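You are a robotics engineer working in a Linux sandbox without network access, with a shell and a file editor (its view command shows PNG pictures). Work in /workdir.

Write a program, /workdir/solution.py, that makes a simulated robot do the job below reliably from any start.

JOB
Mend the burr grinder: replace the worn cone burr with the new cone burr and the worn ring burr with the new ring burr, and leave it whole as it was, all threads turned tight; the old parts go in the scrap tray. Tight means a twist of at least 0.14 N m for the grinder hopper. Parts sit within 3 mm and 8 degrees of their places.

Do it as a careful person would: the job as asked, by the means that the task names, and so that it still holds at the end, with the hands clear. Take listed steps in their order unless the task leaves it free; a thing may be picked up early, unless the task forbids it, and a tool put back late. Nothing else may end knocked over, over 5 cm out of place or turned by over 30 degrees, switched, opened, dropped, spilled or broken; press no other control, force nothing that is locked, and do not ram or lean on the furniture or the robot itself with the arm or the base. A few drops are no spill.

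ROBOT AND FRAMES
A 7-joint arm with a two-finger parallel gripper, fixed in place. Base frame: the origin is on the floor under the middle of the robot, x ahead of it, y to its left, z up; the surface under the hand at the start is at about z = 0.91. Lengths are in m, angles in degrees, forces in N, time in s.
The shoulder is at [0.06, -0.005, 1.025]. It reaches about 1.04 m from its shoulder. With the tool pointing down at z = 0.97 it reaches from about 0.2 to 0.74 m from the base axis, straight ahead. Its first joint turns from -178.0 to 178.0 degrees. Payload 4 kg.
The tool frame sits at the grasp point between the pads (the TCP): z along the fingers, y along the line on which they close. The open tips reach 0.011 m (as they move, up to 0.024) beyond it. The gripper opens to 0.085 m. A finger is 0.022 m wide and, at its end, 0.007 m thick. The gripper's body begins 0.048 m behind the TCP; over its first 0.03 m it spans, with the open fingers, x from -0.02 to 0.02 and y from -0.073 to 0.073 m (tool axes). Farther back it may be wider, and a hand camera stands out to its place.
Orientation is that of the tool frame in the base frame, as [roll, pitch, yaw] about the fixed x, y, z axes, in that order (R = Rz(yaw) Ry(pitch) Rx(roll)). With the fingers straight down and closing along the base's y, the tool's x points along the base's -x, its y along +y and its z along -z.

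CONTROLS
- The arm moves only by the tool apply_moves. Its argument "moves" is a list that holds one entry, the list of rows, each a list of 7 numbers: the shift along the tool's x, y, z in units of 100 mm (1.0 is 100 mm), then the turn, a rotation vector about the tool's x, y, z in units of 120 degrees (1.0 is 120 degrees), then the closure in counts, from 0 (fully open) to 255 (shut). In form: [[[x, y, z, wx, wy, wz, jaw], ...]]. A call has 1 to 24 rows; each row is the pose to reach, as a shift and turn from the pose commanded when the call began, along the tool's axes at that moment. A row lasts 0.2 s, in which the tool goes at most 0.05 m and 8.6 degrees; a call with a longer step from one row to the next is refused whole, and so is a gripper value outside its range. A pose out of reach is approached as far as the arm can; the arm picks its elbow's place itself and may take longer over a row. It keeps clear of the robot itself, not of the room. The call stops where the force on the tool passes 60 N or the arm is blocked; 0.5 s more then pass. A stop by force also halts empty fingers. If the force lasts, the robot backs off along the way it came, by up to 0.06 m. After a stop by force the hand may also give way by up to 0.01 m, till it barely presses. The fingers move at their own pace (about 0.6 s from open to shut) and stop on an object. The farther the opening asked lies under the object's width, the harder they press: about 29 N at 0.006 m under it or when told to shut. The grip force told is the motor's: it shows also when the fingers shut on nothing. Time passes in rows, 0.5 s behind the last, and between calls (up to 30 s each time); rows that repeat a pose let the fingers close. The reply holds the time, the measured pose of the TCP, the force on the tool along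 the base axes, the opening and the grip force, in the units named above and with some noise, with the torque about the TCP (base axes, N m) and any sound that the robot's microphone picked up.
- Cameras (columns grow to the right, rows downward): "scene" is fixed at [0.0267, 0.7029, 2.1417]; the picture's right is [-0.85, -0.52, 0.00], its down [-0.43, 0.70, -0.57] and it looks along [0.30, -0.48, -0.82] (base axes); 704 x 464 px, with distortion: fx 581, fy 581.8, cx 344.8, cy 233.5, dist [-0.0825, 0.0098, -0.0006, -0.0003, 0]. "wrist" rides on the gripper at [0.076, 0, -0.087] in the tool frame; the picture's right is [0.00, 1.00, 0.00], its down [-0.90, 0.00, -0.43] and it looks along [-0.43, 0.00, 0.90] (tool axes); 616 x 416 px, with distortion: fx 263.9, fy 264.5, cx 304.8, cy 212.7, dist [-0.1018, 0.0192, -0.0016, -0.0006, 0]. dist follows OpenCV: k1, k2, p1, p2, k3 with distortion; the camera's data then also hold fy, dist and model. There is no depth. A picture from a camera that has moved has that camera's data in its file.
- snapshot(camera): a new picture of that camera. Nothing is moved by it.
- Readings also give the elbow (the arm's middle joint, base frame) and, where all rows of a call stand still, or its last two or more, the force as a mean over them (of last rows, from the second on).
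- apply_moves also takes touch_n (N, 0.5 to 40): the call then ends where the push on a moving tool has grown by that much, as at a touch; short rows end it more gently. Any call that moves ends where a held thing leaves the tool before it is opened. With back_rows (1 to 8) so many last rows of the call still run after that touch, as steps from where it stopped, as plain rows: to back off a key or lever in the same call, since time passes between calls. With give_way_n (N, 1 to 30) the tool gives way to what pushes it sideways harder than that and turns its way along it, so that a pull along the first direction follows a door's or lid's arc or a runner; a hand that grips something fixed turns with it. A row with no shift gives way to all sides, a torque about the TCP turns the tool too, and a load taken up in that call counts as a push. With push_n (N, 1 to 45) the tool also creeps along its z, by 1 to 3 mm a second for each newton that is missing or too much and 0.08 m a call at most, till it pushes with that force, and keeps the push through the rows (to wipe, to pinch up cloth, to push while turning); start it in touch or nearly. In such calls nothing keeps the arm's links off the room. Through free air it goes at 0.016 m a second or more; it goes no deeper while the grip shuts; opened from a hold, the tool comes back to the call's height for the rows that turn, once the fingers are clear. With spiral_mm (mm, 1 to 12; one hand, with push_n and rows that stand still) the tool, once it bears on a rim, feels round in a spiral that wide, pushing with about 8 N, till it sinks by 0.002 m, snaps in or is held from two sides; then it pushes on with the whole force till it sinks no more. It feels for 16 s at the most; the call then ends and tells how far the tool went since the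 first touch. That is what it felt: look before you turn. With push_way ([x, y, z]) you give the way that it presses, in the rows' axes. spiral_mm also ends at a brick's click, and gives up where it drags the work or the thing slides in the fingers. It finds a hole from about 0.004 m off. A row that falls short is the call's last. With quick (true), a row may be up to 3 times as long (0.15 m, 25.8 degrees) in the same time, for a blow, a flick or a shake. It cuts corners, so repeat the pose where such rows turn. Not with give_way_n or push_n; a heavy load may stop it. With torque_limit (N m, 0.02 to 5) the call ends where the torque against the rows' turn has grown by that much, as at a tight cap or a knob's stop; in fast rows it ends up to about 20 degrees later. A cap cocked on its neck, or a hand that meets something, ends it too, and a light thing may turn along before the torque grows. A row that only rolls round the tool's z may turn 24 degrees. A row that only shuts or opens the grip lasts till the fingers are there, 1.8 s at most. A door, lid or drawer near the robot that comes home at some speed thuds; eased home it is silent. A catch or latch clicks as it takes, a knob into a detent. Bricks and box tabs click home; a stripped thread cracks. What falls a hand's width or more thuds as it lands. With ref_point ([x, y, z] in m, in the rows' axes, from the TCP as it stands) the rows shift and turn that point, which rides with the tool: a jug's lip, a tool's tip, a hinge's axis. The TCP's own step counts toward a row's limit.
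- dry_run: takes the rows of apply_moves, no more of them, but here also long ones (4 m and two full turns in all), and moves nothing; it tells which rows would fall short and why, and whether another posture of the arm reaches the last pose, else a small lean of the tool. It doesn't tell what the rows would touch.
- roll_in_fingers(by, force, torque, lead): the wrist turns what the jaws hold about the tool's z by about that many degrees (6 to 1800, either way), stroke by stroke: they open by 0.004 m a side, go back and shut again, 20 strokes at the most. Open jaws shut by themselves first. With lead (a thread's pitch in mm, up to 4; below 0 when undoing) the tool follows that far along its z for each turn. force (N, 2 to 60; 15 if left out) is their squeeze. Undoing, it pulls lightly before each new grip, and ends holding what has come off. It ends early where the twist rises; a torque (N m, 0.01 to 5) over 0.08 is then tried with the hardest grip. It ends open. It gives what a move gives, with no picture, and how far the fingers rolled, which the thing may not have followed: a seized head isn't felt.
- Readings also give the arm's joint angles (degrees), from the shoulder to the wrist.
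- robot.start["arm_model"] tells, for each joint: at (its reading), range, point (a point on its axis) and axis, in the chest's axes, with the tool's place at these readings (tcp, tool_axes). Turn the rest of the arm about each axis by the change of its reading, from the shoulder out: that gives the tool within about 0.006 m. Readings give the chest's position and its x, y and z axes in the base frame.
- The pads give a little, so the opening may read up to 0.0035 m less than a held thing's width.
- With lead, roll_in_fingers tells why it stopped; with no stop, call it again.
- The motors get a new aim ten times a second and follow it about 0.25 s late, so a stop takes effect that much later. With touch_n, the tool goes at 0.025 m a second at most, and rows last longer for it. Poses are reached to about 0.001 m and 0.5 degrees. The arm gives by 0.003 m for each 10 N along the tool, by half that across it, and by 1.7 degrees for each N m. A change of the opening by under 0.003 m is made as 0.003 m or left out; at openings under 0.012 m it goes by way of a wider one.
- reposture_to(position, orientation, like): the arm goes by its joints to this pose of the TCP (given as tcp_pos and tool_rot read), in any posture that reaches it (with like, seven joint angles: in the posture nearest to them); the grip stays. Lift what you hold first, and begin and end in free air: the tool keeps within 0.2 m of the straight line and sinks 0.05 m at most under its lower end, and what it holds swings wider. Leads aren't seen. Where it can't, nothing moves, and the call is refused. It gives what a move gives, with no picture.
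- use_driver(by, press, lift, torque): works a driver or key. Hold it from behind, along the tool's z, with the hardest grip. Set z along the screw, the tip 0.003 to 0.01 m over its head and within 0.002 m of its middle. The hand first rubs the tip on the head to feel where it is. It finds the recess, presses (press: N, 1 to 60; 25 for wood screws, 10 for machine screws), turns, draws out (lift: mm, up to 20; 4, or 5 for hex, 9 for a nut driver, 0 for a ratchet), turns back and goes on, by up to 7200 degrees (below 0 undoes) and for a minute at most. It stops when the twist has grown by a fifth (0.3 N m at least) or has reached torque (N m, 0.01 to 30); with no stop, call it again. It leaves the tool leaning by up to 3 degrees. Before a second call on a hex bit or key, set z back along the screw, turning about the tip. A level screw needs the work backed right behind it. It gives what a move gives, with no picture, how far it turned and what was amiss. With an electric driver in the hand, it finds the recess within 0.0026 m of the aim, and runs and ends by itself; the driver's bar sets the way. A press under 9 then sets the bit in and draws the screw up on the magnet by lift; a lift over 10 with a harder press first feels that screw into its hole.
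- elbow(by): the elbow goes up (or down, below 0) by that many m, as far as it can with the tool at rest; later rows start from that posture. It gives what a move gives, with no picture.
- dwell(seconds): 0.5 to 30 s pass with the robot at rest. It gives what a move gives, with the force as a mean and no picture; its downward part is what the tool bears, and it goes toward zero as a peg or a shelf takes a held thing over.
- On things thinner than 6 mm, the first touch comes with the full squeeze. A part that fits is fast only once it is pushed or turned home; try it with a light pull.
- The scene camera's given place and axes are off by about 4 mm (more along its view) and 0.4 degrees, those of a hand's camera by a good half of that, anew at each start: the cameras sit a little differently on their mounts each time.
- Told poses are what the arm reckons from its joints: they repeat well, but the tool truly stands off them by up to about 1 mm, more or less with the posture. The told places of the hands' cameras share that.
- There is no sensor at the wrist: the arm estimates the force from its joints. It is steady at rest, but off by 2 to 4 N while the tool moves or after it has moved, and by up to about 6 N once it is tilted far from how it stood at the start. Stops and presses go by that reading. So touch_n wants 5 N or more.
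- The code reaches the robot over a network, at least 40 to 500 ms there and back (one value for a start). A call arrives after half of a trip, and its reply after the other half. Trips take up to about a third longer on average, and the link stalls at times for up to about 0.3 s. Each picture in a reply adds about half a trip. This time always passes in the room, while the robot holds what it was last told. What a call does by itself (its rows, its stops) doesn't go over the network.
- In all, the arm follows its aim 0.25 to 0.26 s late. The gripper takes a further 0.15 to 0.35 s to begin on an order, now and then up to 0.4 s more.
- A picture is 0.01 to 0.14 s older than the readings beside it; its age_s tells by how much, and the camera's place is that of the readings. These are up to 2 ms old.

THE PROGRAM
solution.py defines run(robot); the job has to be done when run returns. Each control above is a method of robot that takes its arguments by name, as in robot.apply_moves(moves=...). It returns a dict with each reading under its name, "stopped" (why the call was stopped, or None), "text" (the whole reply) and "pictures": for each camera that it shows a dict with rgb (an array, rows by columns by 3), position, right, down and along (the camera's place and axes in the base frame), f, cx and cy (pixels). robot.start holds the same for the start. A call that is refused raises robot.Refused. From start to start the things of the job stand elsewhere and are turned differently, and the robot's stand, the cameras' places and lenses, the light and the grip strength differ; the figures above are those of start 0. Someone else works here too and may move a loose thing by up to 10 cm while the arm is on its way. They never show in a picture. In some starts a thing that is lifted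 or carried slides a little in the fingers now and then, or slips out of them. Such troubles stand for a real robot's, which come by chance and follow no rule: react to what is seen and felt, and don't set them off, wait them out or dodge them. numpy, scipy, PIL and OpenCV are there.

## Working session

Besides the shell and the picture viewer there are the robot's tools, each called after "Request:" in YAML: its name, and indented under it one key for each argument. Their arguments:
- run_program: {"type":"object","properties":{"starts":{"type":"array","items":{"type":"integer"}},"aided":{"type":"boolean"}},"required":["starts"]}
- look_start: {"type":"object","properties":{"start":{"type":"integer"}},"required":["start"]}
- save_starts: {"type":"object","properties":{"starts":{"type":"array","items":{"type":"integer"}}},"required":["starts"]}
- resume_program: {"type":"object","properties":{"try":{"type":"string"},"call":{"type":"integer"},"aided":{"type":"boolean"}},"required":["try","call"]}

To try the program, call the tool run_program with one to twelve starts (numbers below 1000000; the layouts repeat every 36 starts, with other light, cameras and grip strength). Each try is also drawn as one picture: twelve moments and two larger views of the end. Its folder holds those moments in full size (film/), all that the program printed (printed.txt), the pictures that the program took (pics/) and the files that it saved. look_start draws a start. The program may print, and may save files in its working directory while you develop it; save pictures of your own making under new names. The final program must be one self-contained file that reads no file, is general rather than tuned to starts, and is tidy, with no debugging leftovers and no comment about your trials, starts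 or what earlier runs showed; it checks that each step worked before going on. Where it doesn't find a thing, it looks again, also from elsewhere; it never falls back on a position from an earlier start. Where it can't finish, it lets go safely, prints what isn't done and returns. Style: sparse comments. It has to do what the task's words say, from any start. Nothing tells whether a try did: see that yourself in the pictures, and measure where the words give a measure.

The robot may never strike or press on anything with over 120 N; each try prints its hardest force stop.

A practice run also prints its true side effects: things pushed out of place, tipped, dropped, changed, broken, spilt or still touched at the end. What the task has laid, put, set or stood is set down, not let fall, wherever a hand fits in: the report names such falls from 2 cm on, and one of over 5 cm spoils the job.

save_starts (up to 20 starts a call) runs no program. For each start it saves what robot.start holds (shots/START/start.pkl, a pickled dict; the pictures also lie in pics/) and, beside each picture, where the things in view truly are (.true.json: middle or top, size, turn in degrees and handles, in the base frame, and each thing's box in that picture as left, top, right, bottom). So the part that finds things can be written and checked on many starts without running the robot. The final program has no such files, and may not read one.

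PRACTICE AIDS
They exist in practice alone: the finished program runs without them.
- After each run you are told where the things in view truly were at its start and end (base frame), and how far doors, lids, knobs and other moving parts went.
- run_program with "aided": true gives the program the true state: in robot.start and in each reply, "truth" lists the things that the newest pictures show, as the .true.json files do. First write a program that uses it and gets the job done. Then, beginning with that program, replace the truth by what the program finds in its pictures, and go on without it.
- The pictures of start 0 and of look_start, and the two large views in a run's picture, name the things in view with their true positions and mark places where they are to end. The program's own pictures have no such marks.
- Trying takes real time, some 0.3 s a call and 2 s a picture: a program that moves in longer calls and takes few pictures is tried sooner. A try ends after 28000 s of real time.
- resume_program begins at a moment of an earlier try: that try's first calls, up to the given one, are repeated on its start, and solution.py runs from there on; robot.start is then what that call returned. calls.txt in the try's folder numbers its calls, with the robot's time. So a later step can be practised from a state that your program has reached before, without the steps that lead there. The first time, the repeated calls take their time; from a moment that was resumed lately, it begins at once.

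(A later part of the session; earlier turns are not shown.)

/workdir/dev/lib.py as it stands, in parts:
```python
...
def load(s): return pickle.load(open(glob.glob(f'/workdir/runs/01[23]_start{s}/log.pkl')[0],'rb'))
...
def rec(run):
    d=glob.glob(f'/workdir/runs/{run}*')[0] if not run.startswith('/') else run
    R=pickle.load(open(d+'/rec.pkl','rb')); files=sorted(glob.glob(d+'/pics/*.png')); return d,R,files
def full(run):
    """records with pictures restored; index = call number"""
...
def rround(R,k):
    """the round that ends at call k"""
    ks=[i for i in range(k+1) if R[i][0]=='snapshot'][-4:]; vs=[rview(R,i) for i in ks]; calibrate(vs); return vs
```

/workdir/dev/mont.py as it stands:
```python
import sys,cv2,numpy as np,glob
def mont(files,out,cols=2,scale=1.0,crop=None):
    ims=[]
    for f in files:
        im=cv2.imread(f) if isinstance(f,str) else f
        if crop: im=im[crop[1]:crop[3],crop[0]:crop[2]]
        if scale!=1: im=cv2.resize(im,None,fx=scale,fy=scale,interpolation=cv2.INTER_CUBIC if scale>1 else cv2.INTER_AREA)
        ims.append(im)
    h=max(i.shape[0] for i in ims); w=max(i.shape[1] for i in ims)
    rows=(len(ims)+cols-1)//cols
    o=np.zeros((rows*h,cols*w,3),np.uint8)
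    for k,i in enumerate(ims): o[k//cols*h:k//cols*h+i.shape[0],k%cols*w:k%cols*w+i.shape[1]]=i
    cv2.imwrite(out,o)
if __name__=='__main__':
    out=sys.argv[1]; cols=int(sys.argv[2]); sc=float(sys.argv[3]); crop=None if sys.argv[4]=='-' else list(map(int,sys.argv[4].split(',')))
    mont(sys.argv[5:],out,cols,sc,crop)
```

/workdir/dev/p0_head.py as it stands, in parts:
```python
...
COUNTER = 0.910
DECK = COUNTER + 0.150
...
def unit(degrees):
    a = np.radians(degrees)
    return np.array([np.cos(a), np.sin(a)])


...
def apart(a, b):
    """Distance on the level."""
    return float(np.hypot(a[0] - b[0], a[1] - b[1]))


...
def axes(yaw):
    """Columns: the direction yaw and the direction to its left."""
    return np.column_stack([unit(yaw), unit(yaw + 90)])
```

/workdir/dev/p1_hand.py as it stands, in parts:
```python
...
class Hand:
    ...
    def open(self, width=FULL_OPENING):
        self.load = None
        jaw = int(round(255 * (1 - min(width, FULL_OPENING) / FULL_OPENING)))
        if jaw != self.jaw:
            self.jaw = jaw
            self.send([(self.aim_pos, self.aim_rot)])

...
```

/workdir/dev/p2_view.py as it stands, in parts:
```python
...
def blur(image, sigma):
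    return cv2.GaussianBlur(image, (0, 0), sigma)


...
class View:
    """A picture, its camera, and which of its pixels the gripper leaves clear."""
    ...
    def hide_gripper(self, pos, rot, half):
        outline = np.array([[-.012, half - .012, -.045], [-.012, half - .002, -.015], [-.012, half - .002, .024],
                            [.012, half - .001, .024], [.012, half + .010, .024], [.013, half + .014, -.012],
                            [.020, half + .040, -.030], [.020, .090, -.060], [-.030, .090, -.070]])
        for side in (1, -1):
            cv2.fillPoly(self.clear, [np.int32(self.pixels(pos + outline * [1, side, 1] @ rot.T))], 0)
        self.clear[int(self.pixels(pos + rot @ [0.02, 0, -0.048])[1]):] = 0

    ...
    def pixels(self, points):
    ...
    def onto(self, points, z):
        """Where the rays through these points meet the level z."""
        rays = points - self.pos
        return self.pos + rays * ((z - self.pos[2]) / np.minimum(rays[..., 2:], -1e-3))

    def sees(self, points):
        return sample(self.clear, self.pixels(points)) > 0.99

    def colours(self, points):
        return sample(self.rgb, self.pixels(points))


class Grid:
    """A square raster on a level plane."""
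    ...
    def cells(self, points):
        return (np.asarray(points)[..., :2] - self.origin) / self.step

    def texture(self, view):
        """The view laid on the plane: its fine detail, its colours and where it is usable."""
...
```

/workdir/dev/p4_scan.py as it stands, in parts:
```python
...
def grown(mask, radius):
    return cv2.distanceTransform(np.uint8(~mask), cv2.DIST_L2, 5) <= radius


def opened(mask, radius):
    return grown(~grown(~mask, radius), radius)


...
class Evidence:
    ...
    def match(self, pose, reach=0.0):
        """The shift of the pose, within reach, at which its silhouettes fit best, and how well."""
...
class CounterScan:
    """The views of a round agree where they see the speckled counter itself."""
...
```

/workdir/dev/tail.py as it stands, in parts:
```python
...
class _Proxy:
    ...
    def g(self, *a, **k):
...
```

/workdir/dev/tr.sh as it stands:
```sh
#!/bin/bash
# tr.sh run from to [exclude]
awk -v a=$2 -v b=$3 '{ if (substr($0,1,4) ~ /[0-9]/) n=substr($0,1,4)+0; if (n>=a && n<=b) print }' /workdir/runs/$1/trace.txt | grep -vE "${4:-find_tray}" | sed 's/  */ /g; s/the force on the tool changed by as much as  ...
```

View /workdir/v/a.png

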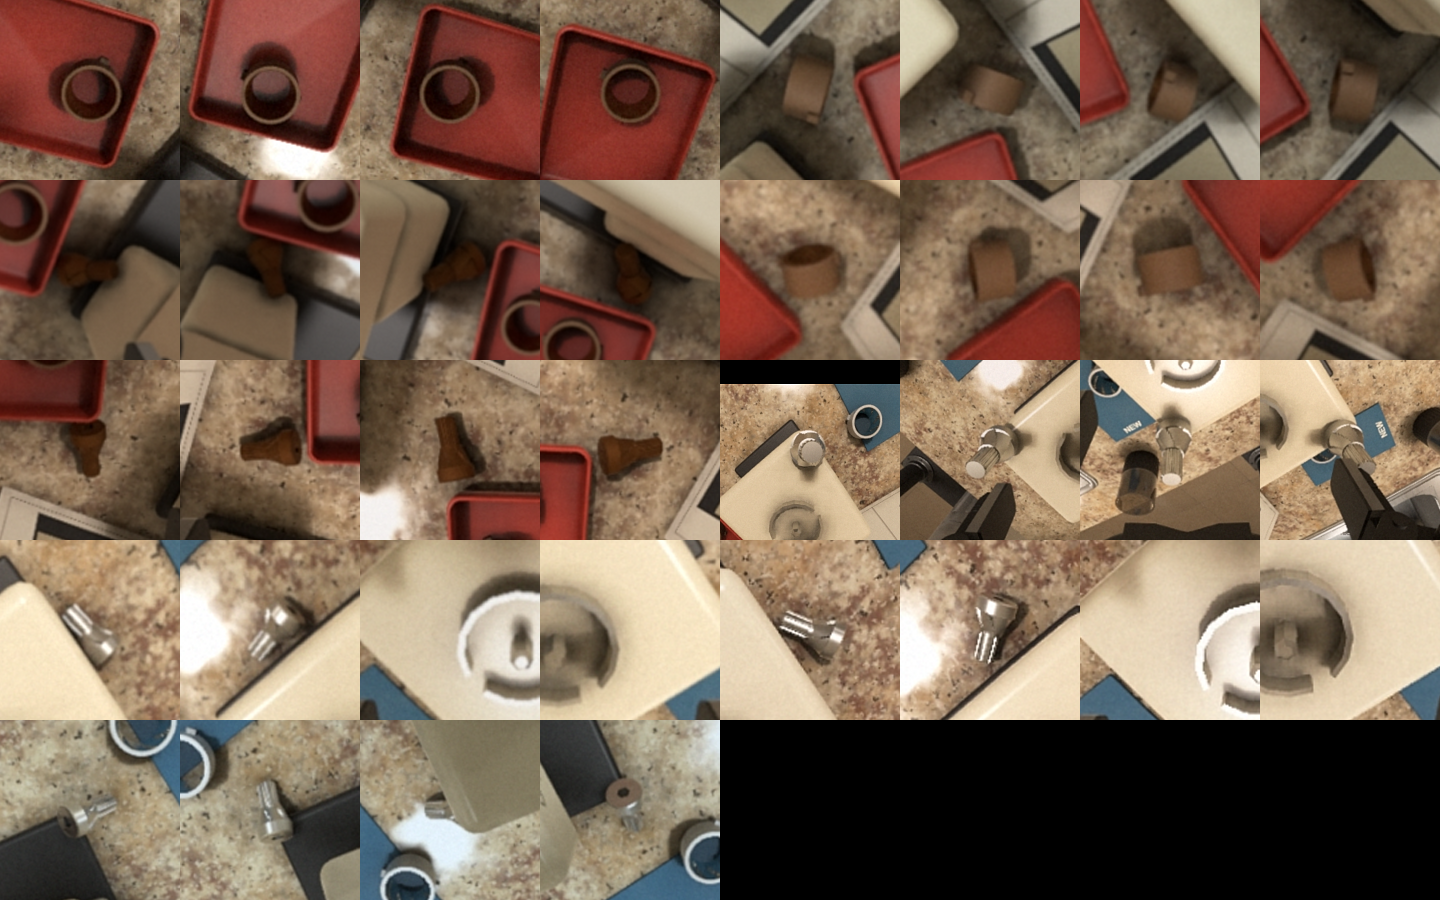

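```bash
cd /workdir && cat > /tmp/a.py <<'E'
exec(open('/workdir/dev/lib.py').read())
R=full('024_start33'); vs=rround(R,131)
R=full('024_start30'); ks=[i for i in range(216,260) if R[i][0]=='snapshot']; print(ks)
vs2=rround(R,ks[9]) 
mont([v.rgb[:,:,::-1].astype(np.uint8) for v in vs[:3]+vs2[:3]],'v/a.png',3,1)
E
python /tmp/a.py; dev/tr.sh 024_start30 205 320 'find_tray|cross'
```

```text
[216, 218, 221, 223, 225, 227, 233, 237, 239, 241, 243, 245, 247, 249, 251, 253, 255, 257, 259]
 206 449.0 !! SOUND thud
 207 451.6 !! DROP new cone burr G[-0.1, -0.4] z1155.2 twist 209 tilt [0, 0] w26.9
 207 451.6 recover
 208 452.5 fit_burr new cone burr 
 218 466.9 follow_grinder: [449.7, 49.8] yaw -0.3 err [-0.8, -0.2] -0.3
 218 466.9 find new cone burr
 227 479.4 survey: at G[0.1, -0.2] z1170 
 new ring burr [311.5, 150.4, 923.0] tilt 0>0 sc 1.69 steady err [2.5, -2.6, 0.0] true tilt 0 yaw -131.0
 233 494.4 feel_for: None new cone burr [449.6, 49.4, 1082.0] tilt 0>0 sc 0.00 steady err [10.6, -78.6, 162.0] true tilt 98 yaw -172.0
 243 507.8 survey: at G[0.5, 0.1] z1170 
 hopper [248.7, 266.7, 949.0] tilt 0>0 sc 1.63 steady err [2.7, -4.3, 0.0] true tilt 0 yaw 84.0
 251 528.5 survey: at G[30.4, -159.6] z1170 
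 259 547.3 survey: at G[39.9, 179.6] z1170 
 new ring burr [287.9, 258.9, 922.1] tilt 0>0 sc 1.62 err [-21.1, 105.9, -0.9] true tilt 0 yaw -131.0
 hopper [249.8, 269.7, 949.0] tilt 0>0 sc 1.60 steady err [3.8, -1.3, 0.0] true tilt 0 yaw 84.0
 267 564.2 survey: at G[-128.0, 15.5] z1171 
 new ring burr [310.3, 149.7, 923.0] tilt 0>0 sc 1.74 steady err [1.3, -3.3, 0.0] true tilt 0 yaw -131.0
 new cone burr [329.8, -174.1, 920.0] tilt 98>90 sc 0.56 err [-109.2, -302.1, -0.0] true tilt 98 yaw -172.0
 276 583.4 survey: at G[-118.9, -224.9] z1106 
 285 599.2 survey: at G[-89.6, -190.3] z1170 
 293 616.4 survey: at G[-89.5, 189.8] z1170 
 new ring burr [309.2, 153.6, 923.0] tilt 0>0 sc 1.75 steady err [0.2, 0.6, 0.0] true tilt 0 yaw -131.0
 hopper [248.3, 269.7, 949.0] tilt 0>0 sc 1.64 steady err [2.3, -1.3, 0.0] true tilt 0 yaw 84.0
 301 635.4 survey: at G[-179.9, -240.3] z1170 
 310 659.6 survey: at G[79.5, 296.0] z1170 
 new ring burr [293.8, 269.1, 926.1] tilt 0>0 sc 1.61 err [-15.2, 116.1, 3.1] true tilt 0 yaw -131.0
 hopper [254.9, 270.2, 949.0] tilt 0>0 sc 1.58 steady err [8.9, -0.8, 0.0] true tilt 0 yaw 84.0
 318 675.9 survey: at G[-180.6, 280.0] z1170 
 new ring burr [307.7, 154.8, 923.0] tilt 0>0 sc 1.74 steady err [-1.3, 1.8, 0.0] true tilt 0 yaw -131.0
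 hopper [246.5, 270.7, 949.0] tilt 0>0 sc 1.67 steady err [0.5, -0.3, 0.0] true tilt 0 yaw 84.0
 318 675.9 !! Lost in find: the new cone burr is not in sight
 318 675.9 recover
 319 681.3 fit_burr new cone burr 
```

View /workdir/v/a.png

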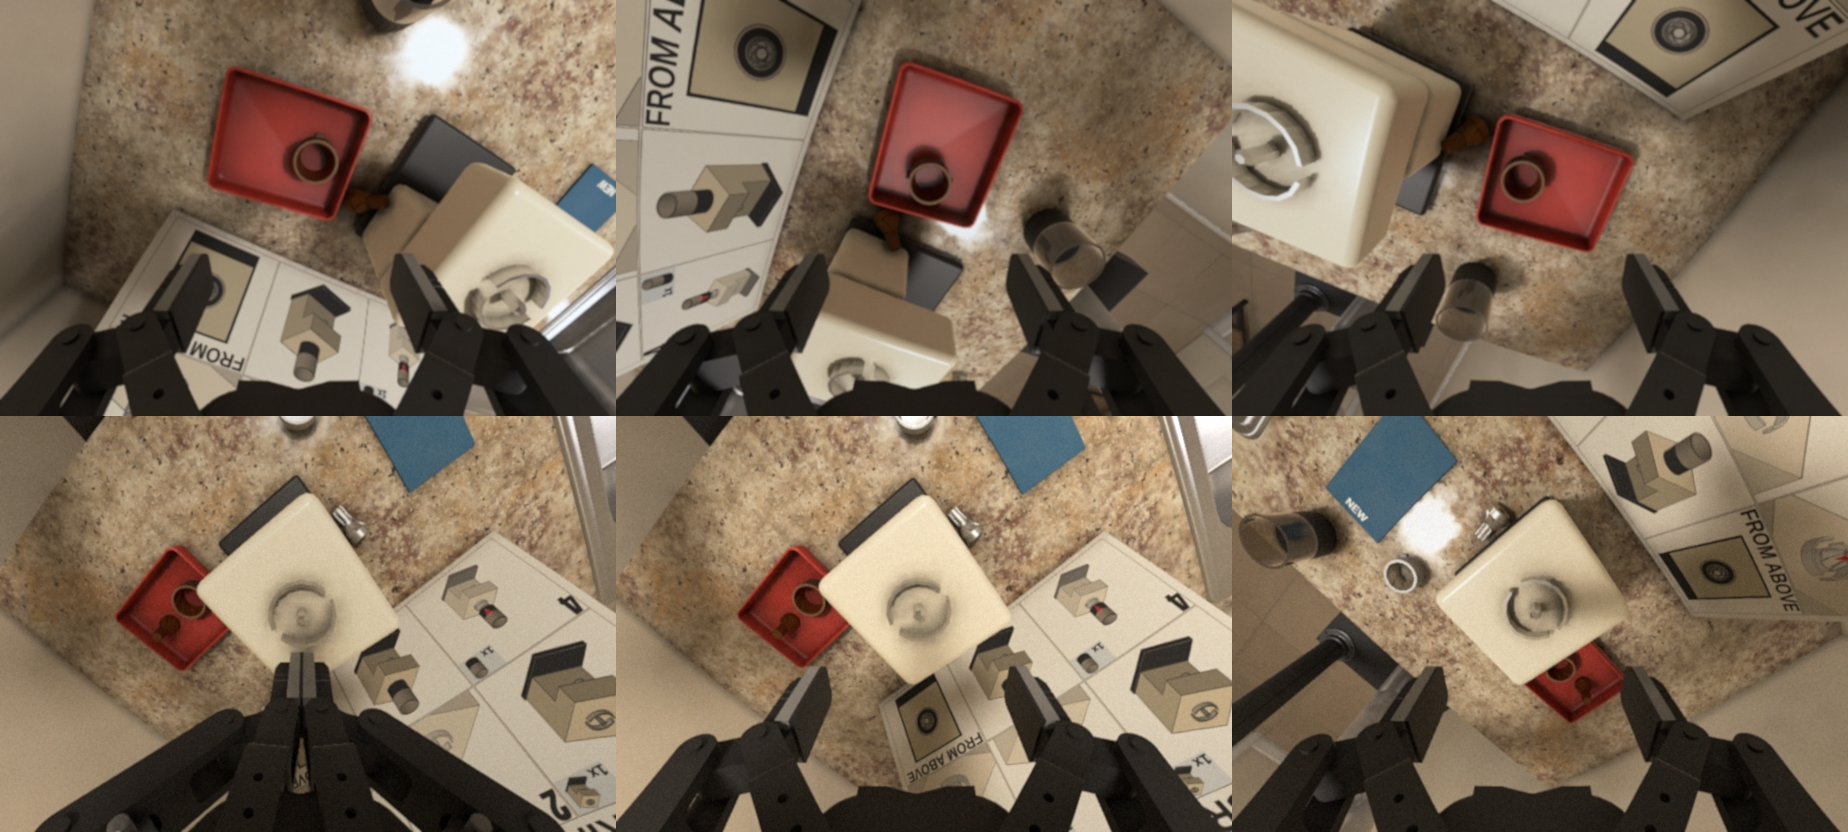

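```bash
cd /workdir && cat > dev/cases.py <<'E'
# caches every survey of the recorded runs: files, calibrated cameras, truth
exec(open('/workdir/dev/lib.py').read())
import re,os
from multiprocessing import Pool
def one(d):
    run=os.path.basename(d); out=f'/workdir/dev/cases/{run}.pkl'
    if os.path.exists(out) or not os.path.exists(d+'/rec.pkl'): return
    R=full(run); C=[]; known={}; done=0
    for l in open(d+'/trace.txt'):
        m=re.match(r'\s*(\d+)\s+\S+\s+survey:',l)
        if not m: continue
        k=int(m[1]); vs=rround(R,k)
        for i in range(done,k+1):
            for t in R[i][2].get('truth') or []:
                if 'size' in t: known[t['name']]=t
        done=k; truth={}
        for v in vs: truth.update(v.truth)
        ks=[i for i in range(k+1) if R[i][0]=='snapshot'][-4:]
        C.append(dict(run=run,k=k,truth=truth,known=dict(known),views=[dict(pic=R[i][2]['pictures']['wrist'],pos=v.pos,rot=v.rot,tcp=v.tcp,tool=v.tool) for i,v in zip(ks,vs)]))
    pickle.dump(C,open(out,'wb'))
os.makedirs('/workdir/dev/cases',exist_ok=True)
cv2.setNumThreads(1)
with Pool(2) as p: p.map(one,[d for a in sys.argv[1:] for d in sorted(glob.glob(f'/workdir/runs/{a}*'))],1)
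E
cat >> dev/lib.py <<'E'
def cases(pat='*'): return [c for f in sorted(glob.glob(f'/workdir/dev/cases/{pat}.pkl')) for c in pickle.load(open(f,'rb'))]
def case(run,k): return [c for c in cases(run) if c['k']==k][0]
def cviews(c):
    vs=[]
    for d in c['views']:
        v=View(dict(d['pic'],rgb=cv2.imread(d['pic']['file'])[:,:,::-1])); v.pos,v.rot=d['pos'],d['rot']; v.tcp=d['tcp']; v.hide_gripper(d['tcp'],d['tool'],0.0425); vs.append(v)
    return vs
E
export OMP_NUM_THREADS=1 OPENBLAS_NUM_THREADS=1; time python dev/cases.py 021 022 024; python - <<'E'
exec(open('/workdir/dev/lib.py').read())
C=cases(); print(len(C))
E
```

```text
328
real	1m18.339s
user	2m24.890s
sys	0m6.732s
```

```bash
cd /workdir && cat > /tmp/a.py <<'E'
exec(open('/workdir/dev/lib.py').read())
H=[('024_start27',94,'worn ring burr'),('024_start29',94,'worn ring burr'),('024_start33',131,'worn cone burr'),('024_start34',92,'worn ring burr'),('024_start35',114,'worn cone burr'),('024_start30',259,'new cone burr'),('022_start20',175,'new cone burr')]
ims=[]
def col(a,lo,hi): return cv2.applyColorMap(np.uint8(np.clip((a-lo)/(hi-lo),0,1)*255),cv2.COLORMAP_TURBO)
for run,k,n in H:
    c=case(run,k); vs=cviews(c); scan=CounterScan(vs); p=np.array(c['truth'][n]['centre'])
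    for j in (0,2):
        v=vs[j]; g=scan.grid; cell=g.cells(v.onto(p,g.z)).astype(int); sl=np.s_[cell[1]-60:cell[1]+60,cell[0]-60:cell[0]+60]
        det,log,us=g.texture(v); t=blur(log,0.8)-scan.stone_colour
        row=[np.uint8(np.clip(np.exp(log)-12,0,255))[...,::-1],col(scan.maps[j],-1,1),col(t[...,0]-t[...,1],-0.3,0.5),col(t[...,1]-t[...,2],-0.3,0.5),col(np.sqrt(blur(det*det,1.5)),0,0.15)]
        ims+=[cv2.resize(r[sl],(180,180),interpolation=cv2.INTER_NEAREST) for r in row]
mont(ims,'v/a.png',10,1)
E
python /tmp/a.py
```

```text
(no output)
```

View /workdir/v/a.png

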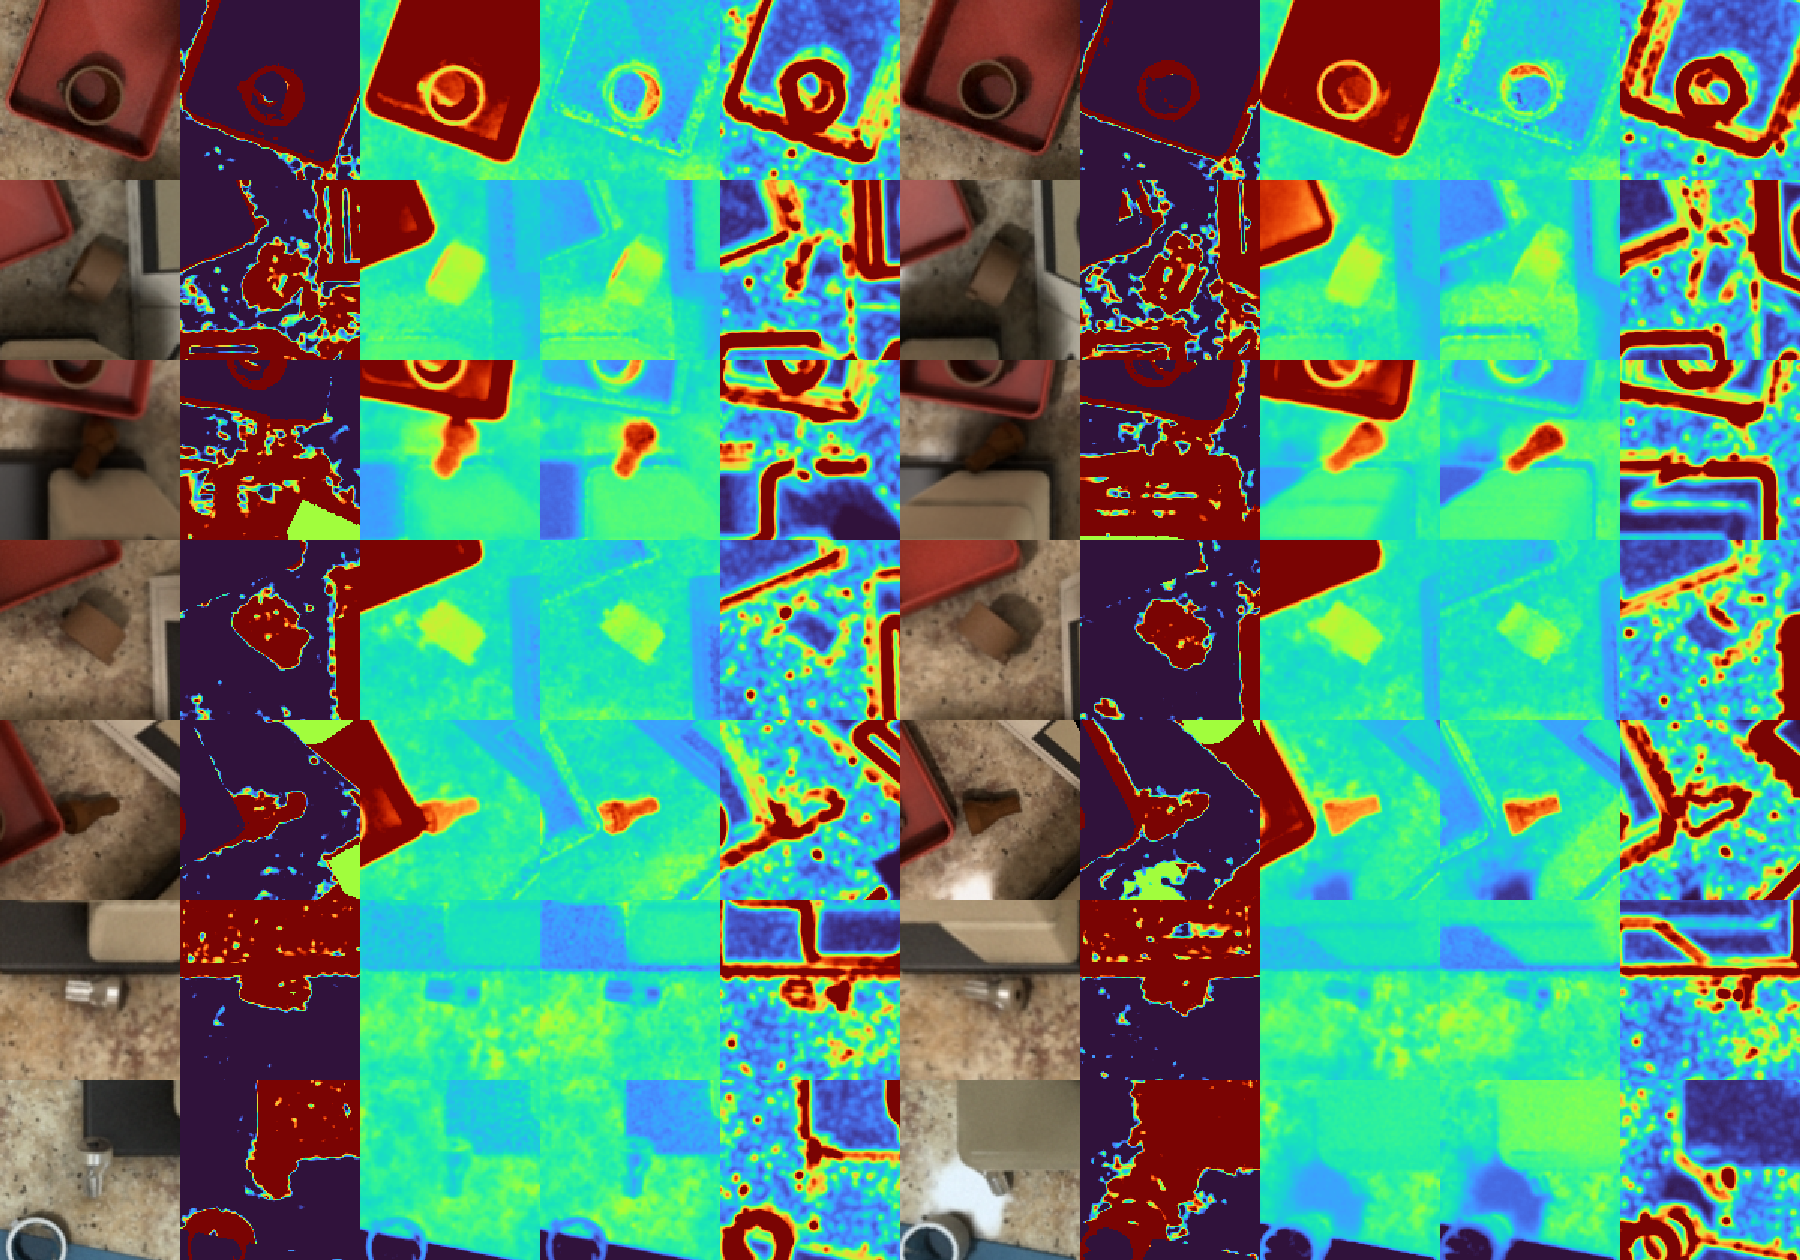

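```bash
cd /workdir && python - <<'E'
exec(open('/workdir/dev/lib.py').read())
C=cases()
# list of distinct resting states of loose parts, with the nearest survey
S={}
for c in C:
    mid=np.mean([v['pos'] for v in c['views']],0); g=c['known']['burr grinder']; ax=np.array(g['centre'][:2])+0.0125*unit(g['yaw']+90)
    for n,t in c['truth'].items():
        if 'burr' in n and n!='burr grinder' or 'hopper' in n:
            G=(np.array(t['centre'][:2])-ax)@axes(g['yaw']+90)
            if np.linalg.norm(G)<0.004 and t['tilt']<3: continue
            if t['tilt']>3 or 'worn' in n or t['centre'][2]>1.0:
                S.setdefault((c['run'],n,tuple(np.round(t['centre'],2)),t['tilt']),[]).append((round(apart(mid,t['centre'])*1000),c['k'],round(mid[2]*1000),np.round(G*1000).astype(int).tolist()))
for k,v in S.items(): print(k[0],k[1],'z',k[2][2],'tilt',k[3],'G',v[0][3],[a[:2] for a in sorted(v)[:3]])
E
```

```text
021_start15 worn cone burr z 0.94 tilt 0 G [-115, -197] [(152, 172), (297, 138), (298, 101)]
021_start15 worn ring burr z 0.93 tilt 0 G [-125, -135] [(152, 172), (235, 138), (238, 101)]
021_start9 worn cone burr z 0.94 tilt 0 G [1, -197] [(192, 177), (355, 139), (386, 101)]
021_start9 worn ring burr z 0.93 tilt 0 G [-3, -136] [(176, 177), (297, 139), (327, 101)]
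022_start12 worn cone burr z 0.94 tilt 0 G [-83, -203] [(222, 202), (373, 118)]
022_start12 worn ring burr z 0.93 tilt 0 G [-96, -142] [(164, 202), (319, 118)]
022_start13 worn cone burr z 0.94 tilt 0 G [-30, -267] [(190, 184), (480, 143)]
022_start13 worn ring burr z 0.93 tilt 0 G [-5, -210] [(179, 184), (432, 143)]
022_start16 new cone burr z 0.94 tilt 14 G [-126, 120] [(1, 94), (54, 29), (290, 21)]
022_start16 new ring burr z 0.93 tilt 8 G [-7, 190] [(4, 181), (87, 29), (128, 113)]
022_start16 worn cone burr z 0.94 tilt 0 G [-60, -239] [(365, 94), (368, 113), (390, 136)]
022_start16 worn ring burr z 0.93 tilt 0 G [-52, -176] [(305, 94), (308, 113), (335, 136)]
022_start16 new cone burr z 0.93 tilt 11 G [-130, 114] [(16, 113)]
022_start17 worn cone burr z 0.94 tilt 0 G [-67, -211] [(341, 138), (376, 101), (472, 175)]
022_start17 worn ring burr z 0.93 tilt 0 G [-60, -149] [(285, 138)]
022_start18 worn cone burr z 0.94 tilt 0 G [-40, -207] [(357, 107), (358, 91)]
022_start18 worn ring burr z 0.93 tilt 0 G [-62, -149] [(217, 115), (295, 107), (296, 91)]
022_start19 new cone burr z 0.93 tilt 13 G [-198, 140] [(32, 116), (33, 99), (108, 30)]
022_start19 worn ring burr z 0.93 tilt 0 G [-22, -174] [(357, 99), (366, 116), (404, 178)]
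022_start19 worn cone burr z 0.94 tilt 0 G [-9, -235] [(418, 99), (427, 116), (467, 178)]
022_start20 worn cone burr z 0.94 tilt 0 G [-129, -198] [(39, 350), (40, 192), (66, 226)]
022_start20 worn ring burr z 0.93 tilt 0 G [-96, -146] [(43, 192), (43, 350), (123, 184)]
022_start20 new cone burr z 0.93 tilt 126 G [-84, 74] [(2, 175), (8, 283), (10, 341)]
022_start21 new cone burr z 0.94 tilt 18 G [-154, 292] [(2, 98), (152, 32), (464, 24)]
022_start21 worn cone burr z 0.94 tilt 0 G [-24, -225] [(361, 155), (362, 171), (404, 179)]
022_start21 worn ring burr z 0.93 tilt 0 G [-33, -165] [(301, 155), (301, 171), (346, 179)]
022_start22 worn cone burr z 0.94 tilt 0 G [-80, -217] [(277, 94), (373, 211)]
022_start22 worn ring burr z 0.93 tilt 0 G [-107, -162] [(219, 94), (312, 211), (407, 131)]
022_start24 worn cone burr z 0.94 tilt 0 G [-32, -213] [(284, 169), (363, 98)]
022_start24 worn ring burr z 0.93 tilt 0 G [-48, -154] [(226, 169), (302, 98)]
022_start26 worn cone burr z 0.94 tilt 0 G [-29, -229] [(271, 162), (400, 213), (423, 99)]
022_start26 worn ring burr z 0.93 tilt 0 G [-19, -168] [(237, 162), (346, 213), (437, 123)]
024_start25 worn ring burr z 0.92 tilt 0 G [-5, -105] [(19, 77)]
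024_start25 worn cone burr z 0.94 tilt 0 G [9, -239] [(1, 145), (3, 129), (43, 111)]
024_start25 worn ring burr z 0.93 tilt 0 G [-32, -176] [(60, 260), (60, 361), (63, 111)]
024_start25 worn cone burr z 0.94 tilt 0 G [-36, -235] [(75, 260), (75, 361), (95, 252)]
024_start25 new cone burr z 1.08 tilt 0 G [-49, 50] [(41, 199), (41, 305), (71, 215)]
024_start27 worn ring burr z 0.93 tilt 0 G [-44, -149] [(1, 112), (1, 225), (2, 130)]
024_start29 worn ring burr z 0.93 tilt 90 G [59, -110] [(12, 119), (12, 181), (12, 214)]
024_start30 worn ring burr z 0.94 tilt 40 G [-70, -118] [(20, 81)]
024_start30 worn cone burr z 0.94 tilt 0 G [-41, -169] [(2, 134), (29, 116), (55, 125)]
024_start30 worn ring burr z 0.93 tilt 0 G [-62, -133] [(41, 134), (61, 116), (63, 285)]
024_start30 worn cone burr z 0.94 tilt 0 G [-55, -194] [(36, 285), (36, 346), (72, 276)]
024_start30 new cone burr z 0.92 tilt 98 G [-12, 78] [(79, 227), (79, 243), (79, 393)]
024_start31 worn ring burr z 0.92 tilt 180 G [50, -85] [(3, 83), (35, 74)]
024_start31 worn cone burr z 0.93 tilt 0 G [25, -117] [(21, 116)]
024_start31 worn ring burr z 0.93 tilt 180 G [12, -185] [(26, 526), (27, 395), (49, 116)]
024_start31 new cone burr z 0.92 tilt 98 G [9, 86] [(3, 197), (11, 248), (12, 257)]
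024_start31 worn cone burr z 0.94 tilt 0 G [13, -245] [(84, 526), (85, 395), (125, 421)]
024_start31 new cone burr z 0.92 tilt 98 G [5, 86] [(0, 356), (1, 501), (2, 330)]
024_start33 worn ring burr z 0.92 tilt 0 G [102, -80] [(0, 98), (91, 89)]
024_start33 worn cone burr z 0.93 tilt 45 G [19, -74] [(76, 131), (76, 156), (76, 214)]
024_start33 worn ring burr z 0.93 tilt 0 G [6, -145] [(16, 131), (17, 214), (29, 140)]
024_start34 worn ring burr z 0.93 tilt 90 G [54, -160] [(1, 118), (1, 224), (2, 92)]
024_start35 new ring burr z 0.93 tilt 8 G [-20, 144] [(69, 163), (69, 246), (83, 29)]
024_start35 worn ring burr z 0.92 tilt 0 G [-12, -103] [(18, 79)]
024_start35 worn cone burr z 0.92 tilt 98 G [27, -137] [(21, 123), (21, 206), (73, 114)]
024_start35 worn ring burr z 0.93 tilt 0 G [-48, -198] [(37, 114), (37, 197), (43, 131)]
```

```bash
cd /workdir && cat > /tmp/a.py <<'E'
exec(open('/workdir/dev/lib.py').read())
H=[('024_start27',94,'worn ring burr'),('024_start29',119,'worn ring burr'),('024_start33',131,'worn cone burr'),('024_start34',92,'worn ring burr'),('024_start35',123,'worn cone burr'),('024_start30',81,'worn ring burr'),('022_start20',192,'worn ring burr'),('024_start25',111,'worn cone burr'),('024_start31',116,'worn cone burr'),('021_start15',172,'worn ring burr'),('022_start13',184,'worn ring burr'),('022_start12',202,'worn ring burr')]
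ims=[]
def col(a,lo,hi): return cv2.applyColorMap(np.uint8(np.clip((a-lo)/(hi-lo),0,1)*255),cv2.COLORMAP_TURBO)
for run,k,n in H:
    c=case(run,k); vs=cviews(c); scan=CounterScan(vs); p=np.array(c['truth'][n]['centre'])
    v=max(vs,key=lambda v:v.sees(p)*10+v.pixels(p)[0]*0); g=Grid(v.onto(p,COUNTER),0.075,0.00125)
    det,log,us=g.texture(v); t=blur(log,0.8)-scan.stone_colour
    l3=np.log(blur(v.colours(g.points),0.8)+3)-np.log(np.exp(scan.stone_colour)-9)
    rg,gb=t[...,0]-t[...,1],t[...,1]-t[...,2]
    row=[np.uint8(np.clip(np.exp(log)-12,0,255))[...,::-1],col(rg,-0.2,0.8),col(gb,-0.3,0.5),col(np.minimum(rg,gb+0.15*np.clip(rg,0,0.4)),-0.1,0.3)]
    ims+=[cv2.resize(r,(200,200),interpolation=cv2.INTER_NEAREST) for r in row]
mont(ims,'v/a.png',8,1)
E
python /tmp/a.py
```

```text
(no output)
```

View /workdir/v/a.png

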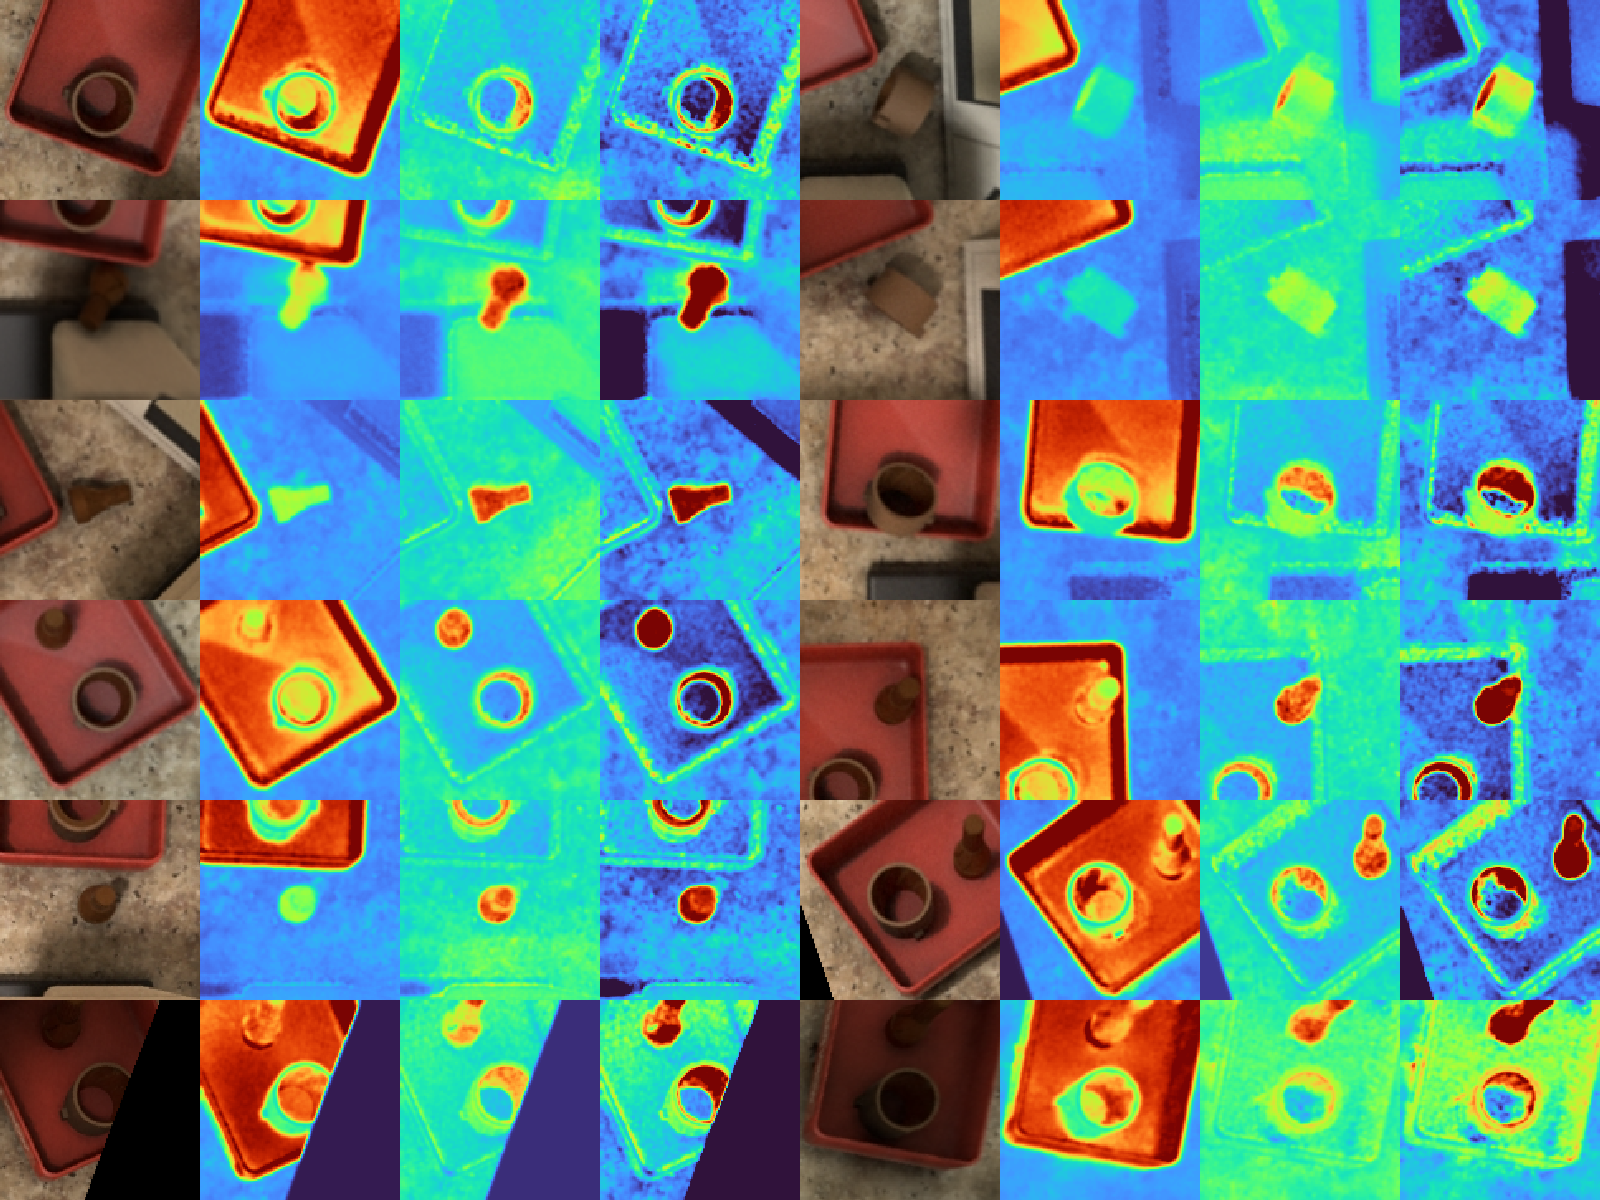

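```bash
cd /workdir && cat > /tmp/a.py <<'E'
exec(open('/workdir/dev/lib.py').read())
H=[('024_start30',259,'new cone burr',COUNTER),('022_start20',175,'new cone burr',COUNTER),('024_start31',356,'new cone burr',COUNTER),('024_start25',199,'new cone burr',DECK),('024_start25',215,'new cone burr',DECK),('022_start16',181,'new ring burr',COUNTER)]
ims=[]
def col(a,lo,hi): return cv2.applyColorMap(np.uint8(np.clip((a-lo)/(hi-lo),0,1)*255),cv2.COLORMAP_TURBO)
for run,k,n,z in H:
    c=case(run,k); vs=cviews(c); p=np.array(c['truth'][n]['centre'])
    for v in (vs[0],vs[1],vs[3]):
        g=Grid(v.onto(p,z),0.15,0.00125,z)
        det,log,us=g.texture(v); s=blur(log,0.8)
        slope=np.linalg.norm(np.gradient(s,axis=(0,1)),axis=(0,3))/np.sqrt(3)
        _,lab,b,_=cv2.connectedComponentsWithStats(np.uint8(opened((slope<0.03)&us,1.5)))
        large=grown((np.hypot(b[:,2],b[:,3])>0.075/g.step)[lab]&(lab>0),2)
        im=np.uint8(np.clip(np.exp(log)-12,0,255))[...,::-1]; im2=im.copy(); im2[large]=im2[large]//2+np.uint8([0,100,0])
        ims+=[cv2.resize(r[60:180,60:180],(200,200),interpolation=cv2.INTER_NEAREST) for r in (im,col(slope,0,0.12),im2)]
mont(ims,'v/a.png',9,1)
E
python /tmp/a.py
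```

```text
(no output)
```

View /workdir/v/a.png

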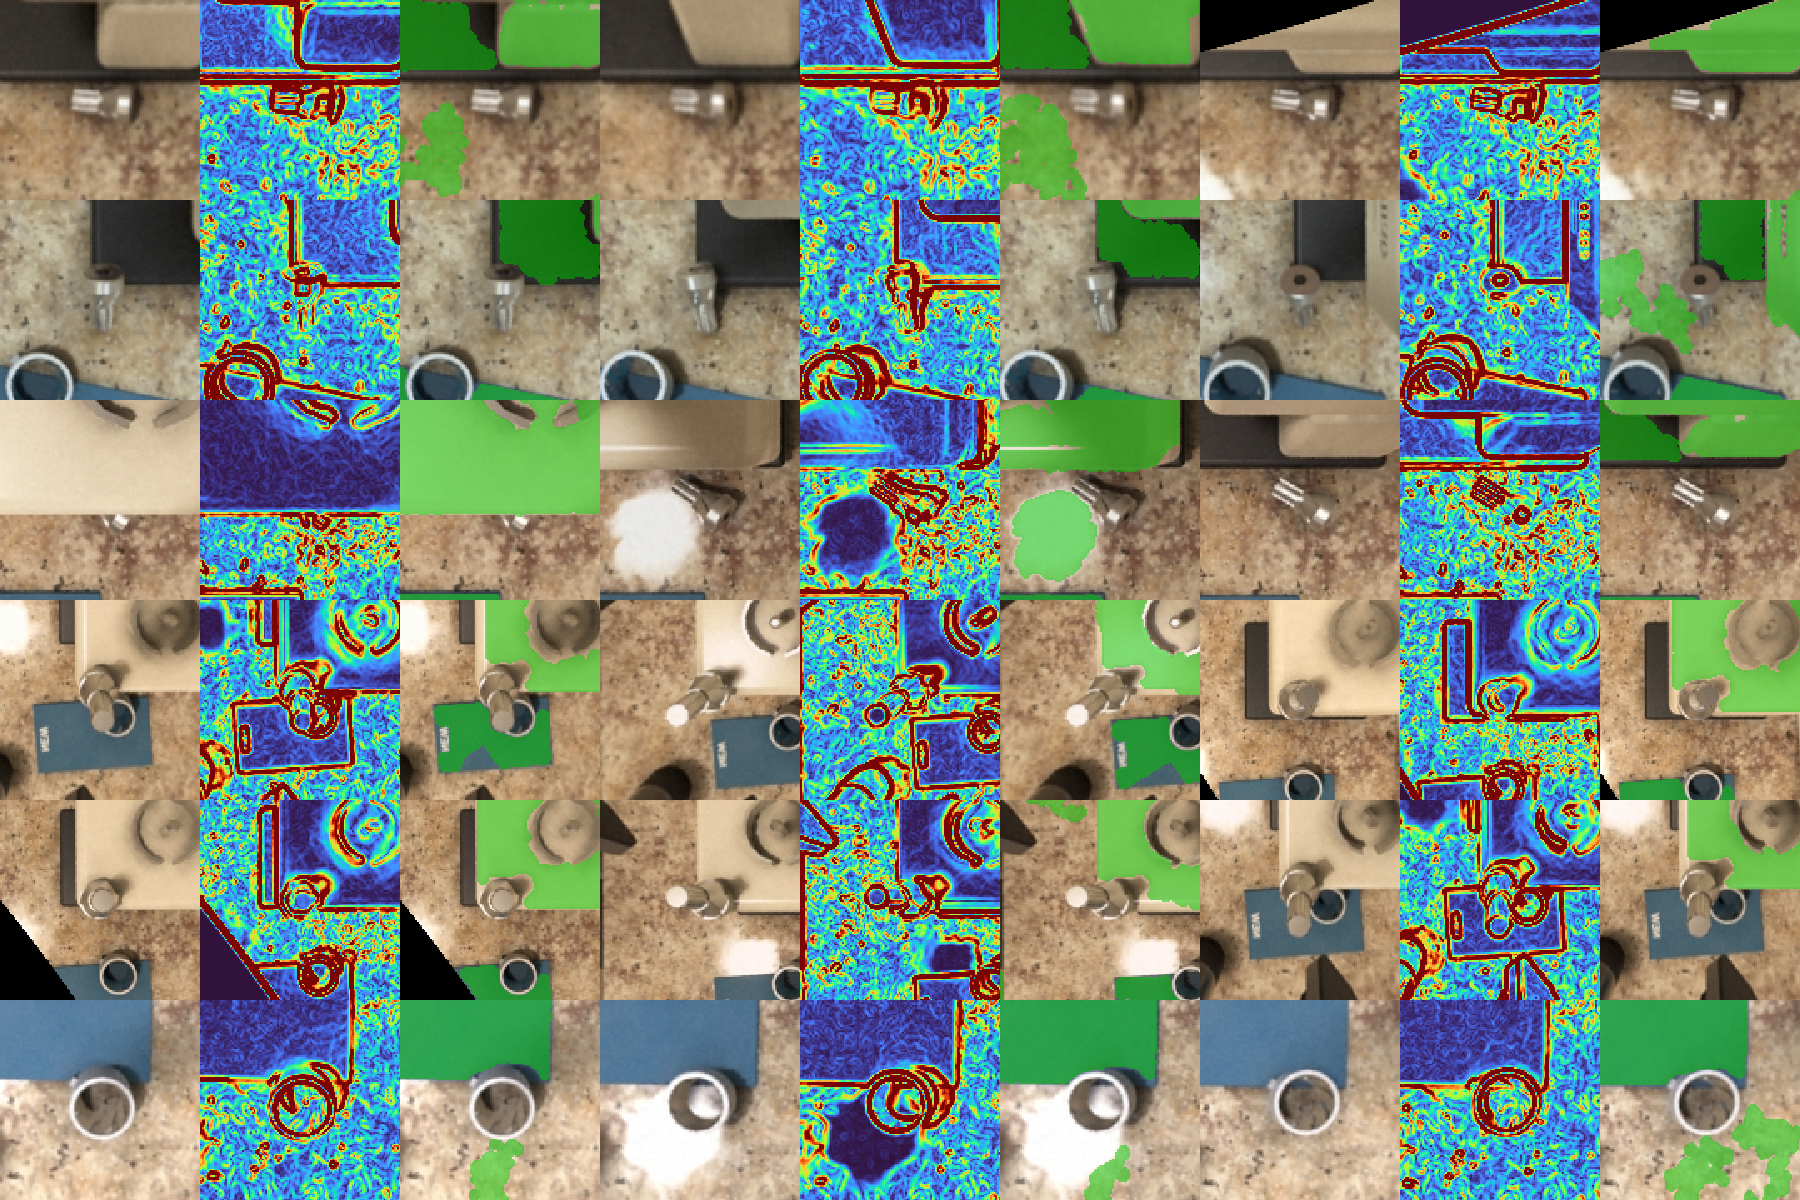

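```bash
cd /workdir && python - <<'E'
exec(open('/workdir/dev/lib.py').read())
import os
n=0
for d in sorted(glob.glob('runs/0*')):
    if not os.path.exists(d+'/rec.pkl') or '024' in d or '023' in d: continue
    R=pickle.load(open(d+'/rec.pkl','rb')); n+=1; t0=None; g=None
    for i,(nm,kw,r) in enumerate(R):
        for t in r.get('truth') or []:
            if t['name']=='burr grinder' and 'size' in t: g=t
        if 'tcp_pos' not in r: continue
        if r['finger_force']>5 and t0 is None: t0=(r['clock'],np.array(r['tcp_pos']),r['grip_width'])
        if 'left the tool' in (r.get('stopped') or '') and t0 and g:
            ax=np.array(g['centre'][:2])+0.0125*unit(g['yaw']+90); G=lambda p:np.round((np.array(p[:2])-ax)@axes(g['yaw']+90)*1000)
            print(os.path.basename(d),i,'w %.0f'%(t0[2]*1000),'dt %.1f'%(r['clock']-t0[0]),'from',G(t0[1]),round(t0[1][2]*1000),'at',G(r['tcp_pos']),round(r['tcp_pos'][2]*1000),r['stopped'][:40])
        if r['finger_force']<5: t0=None
print(n)
E
```

```text
016_start4 50 w 59 dt 4.7 from [-0. -1.] 1124 at [-112.  235.] 1168 stopped in row 10: the held thing left t
018_start11 48 w 58 dt 1.4 from [-0.  0.] 1123 at [-0. -0.] 1173 stopped in row 2: the held thing left th
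019_start12 209 w 43 dt 26.6 from [-160.  152.] 944 at [-145.  142.] 1004 stopped in row 11: the held thing left t
019_start16 171 w 14 dt 1.6 from [-204.  122.] 960 at [-205.  121.] 1015 stopped in row 3: the held thing left th
019_start16 198 w 18 dt 1.4 from [-207.   57.] 938 at [-207.   57.] 993 stopped in row 3: the held thing left th
019_start23 83 w 14 dt 4.1 from [ 0. -0.] 1110 at [   7. -104.] 1079 stopped in row 8: the held thing left th
019_start9 69 w 59 dt 1.5 from [-0. -0.] 1124 at [-1.  0.] 1172 stopped in row 2: the held thing left th
022_start20 129 w 14 dt 3.7 from [-163.  -15.] 960 at [-52.  -4.] 1142 stopped in row 8: the held thing left th
43
```

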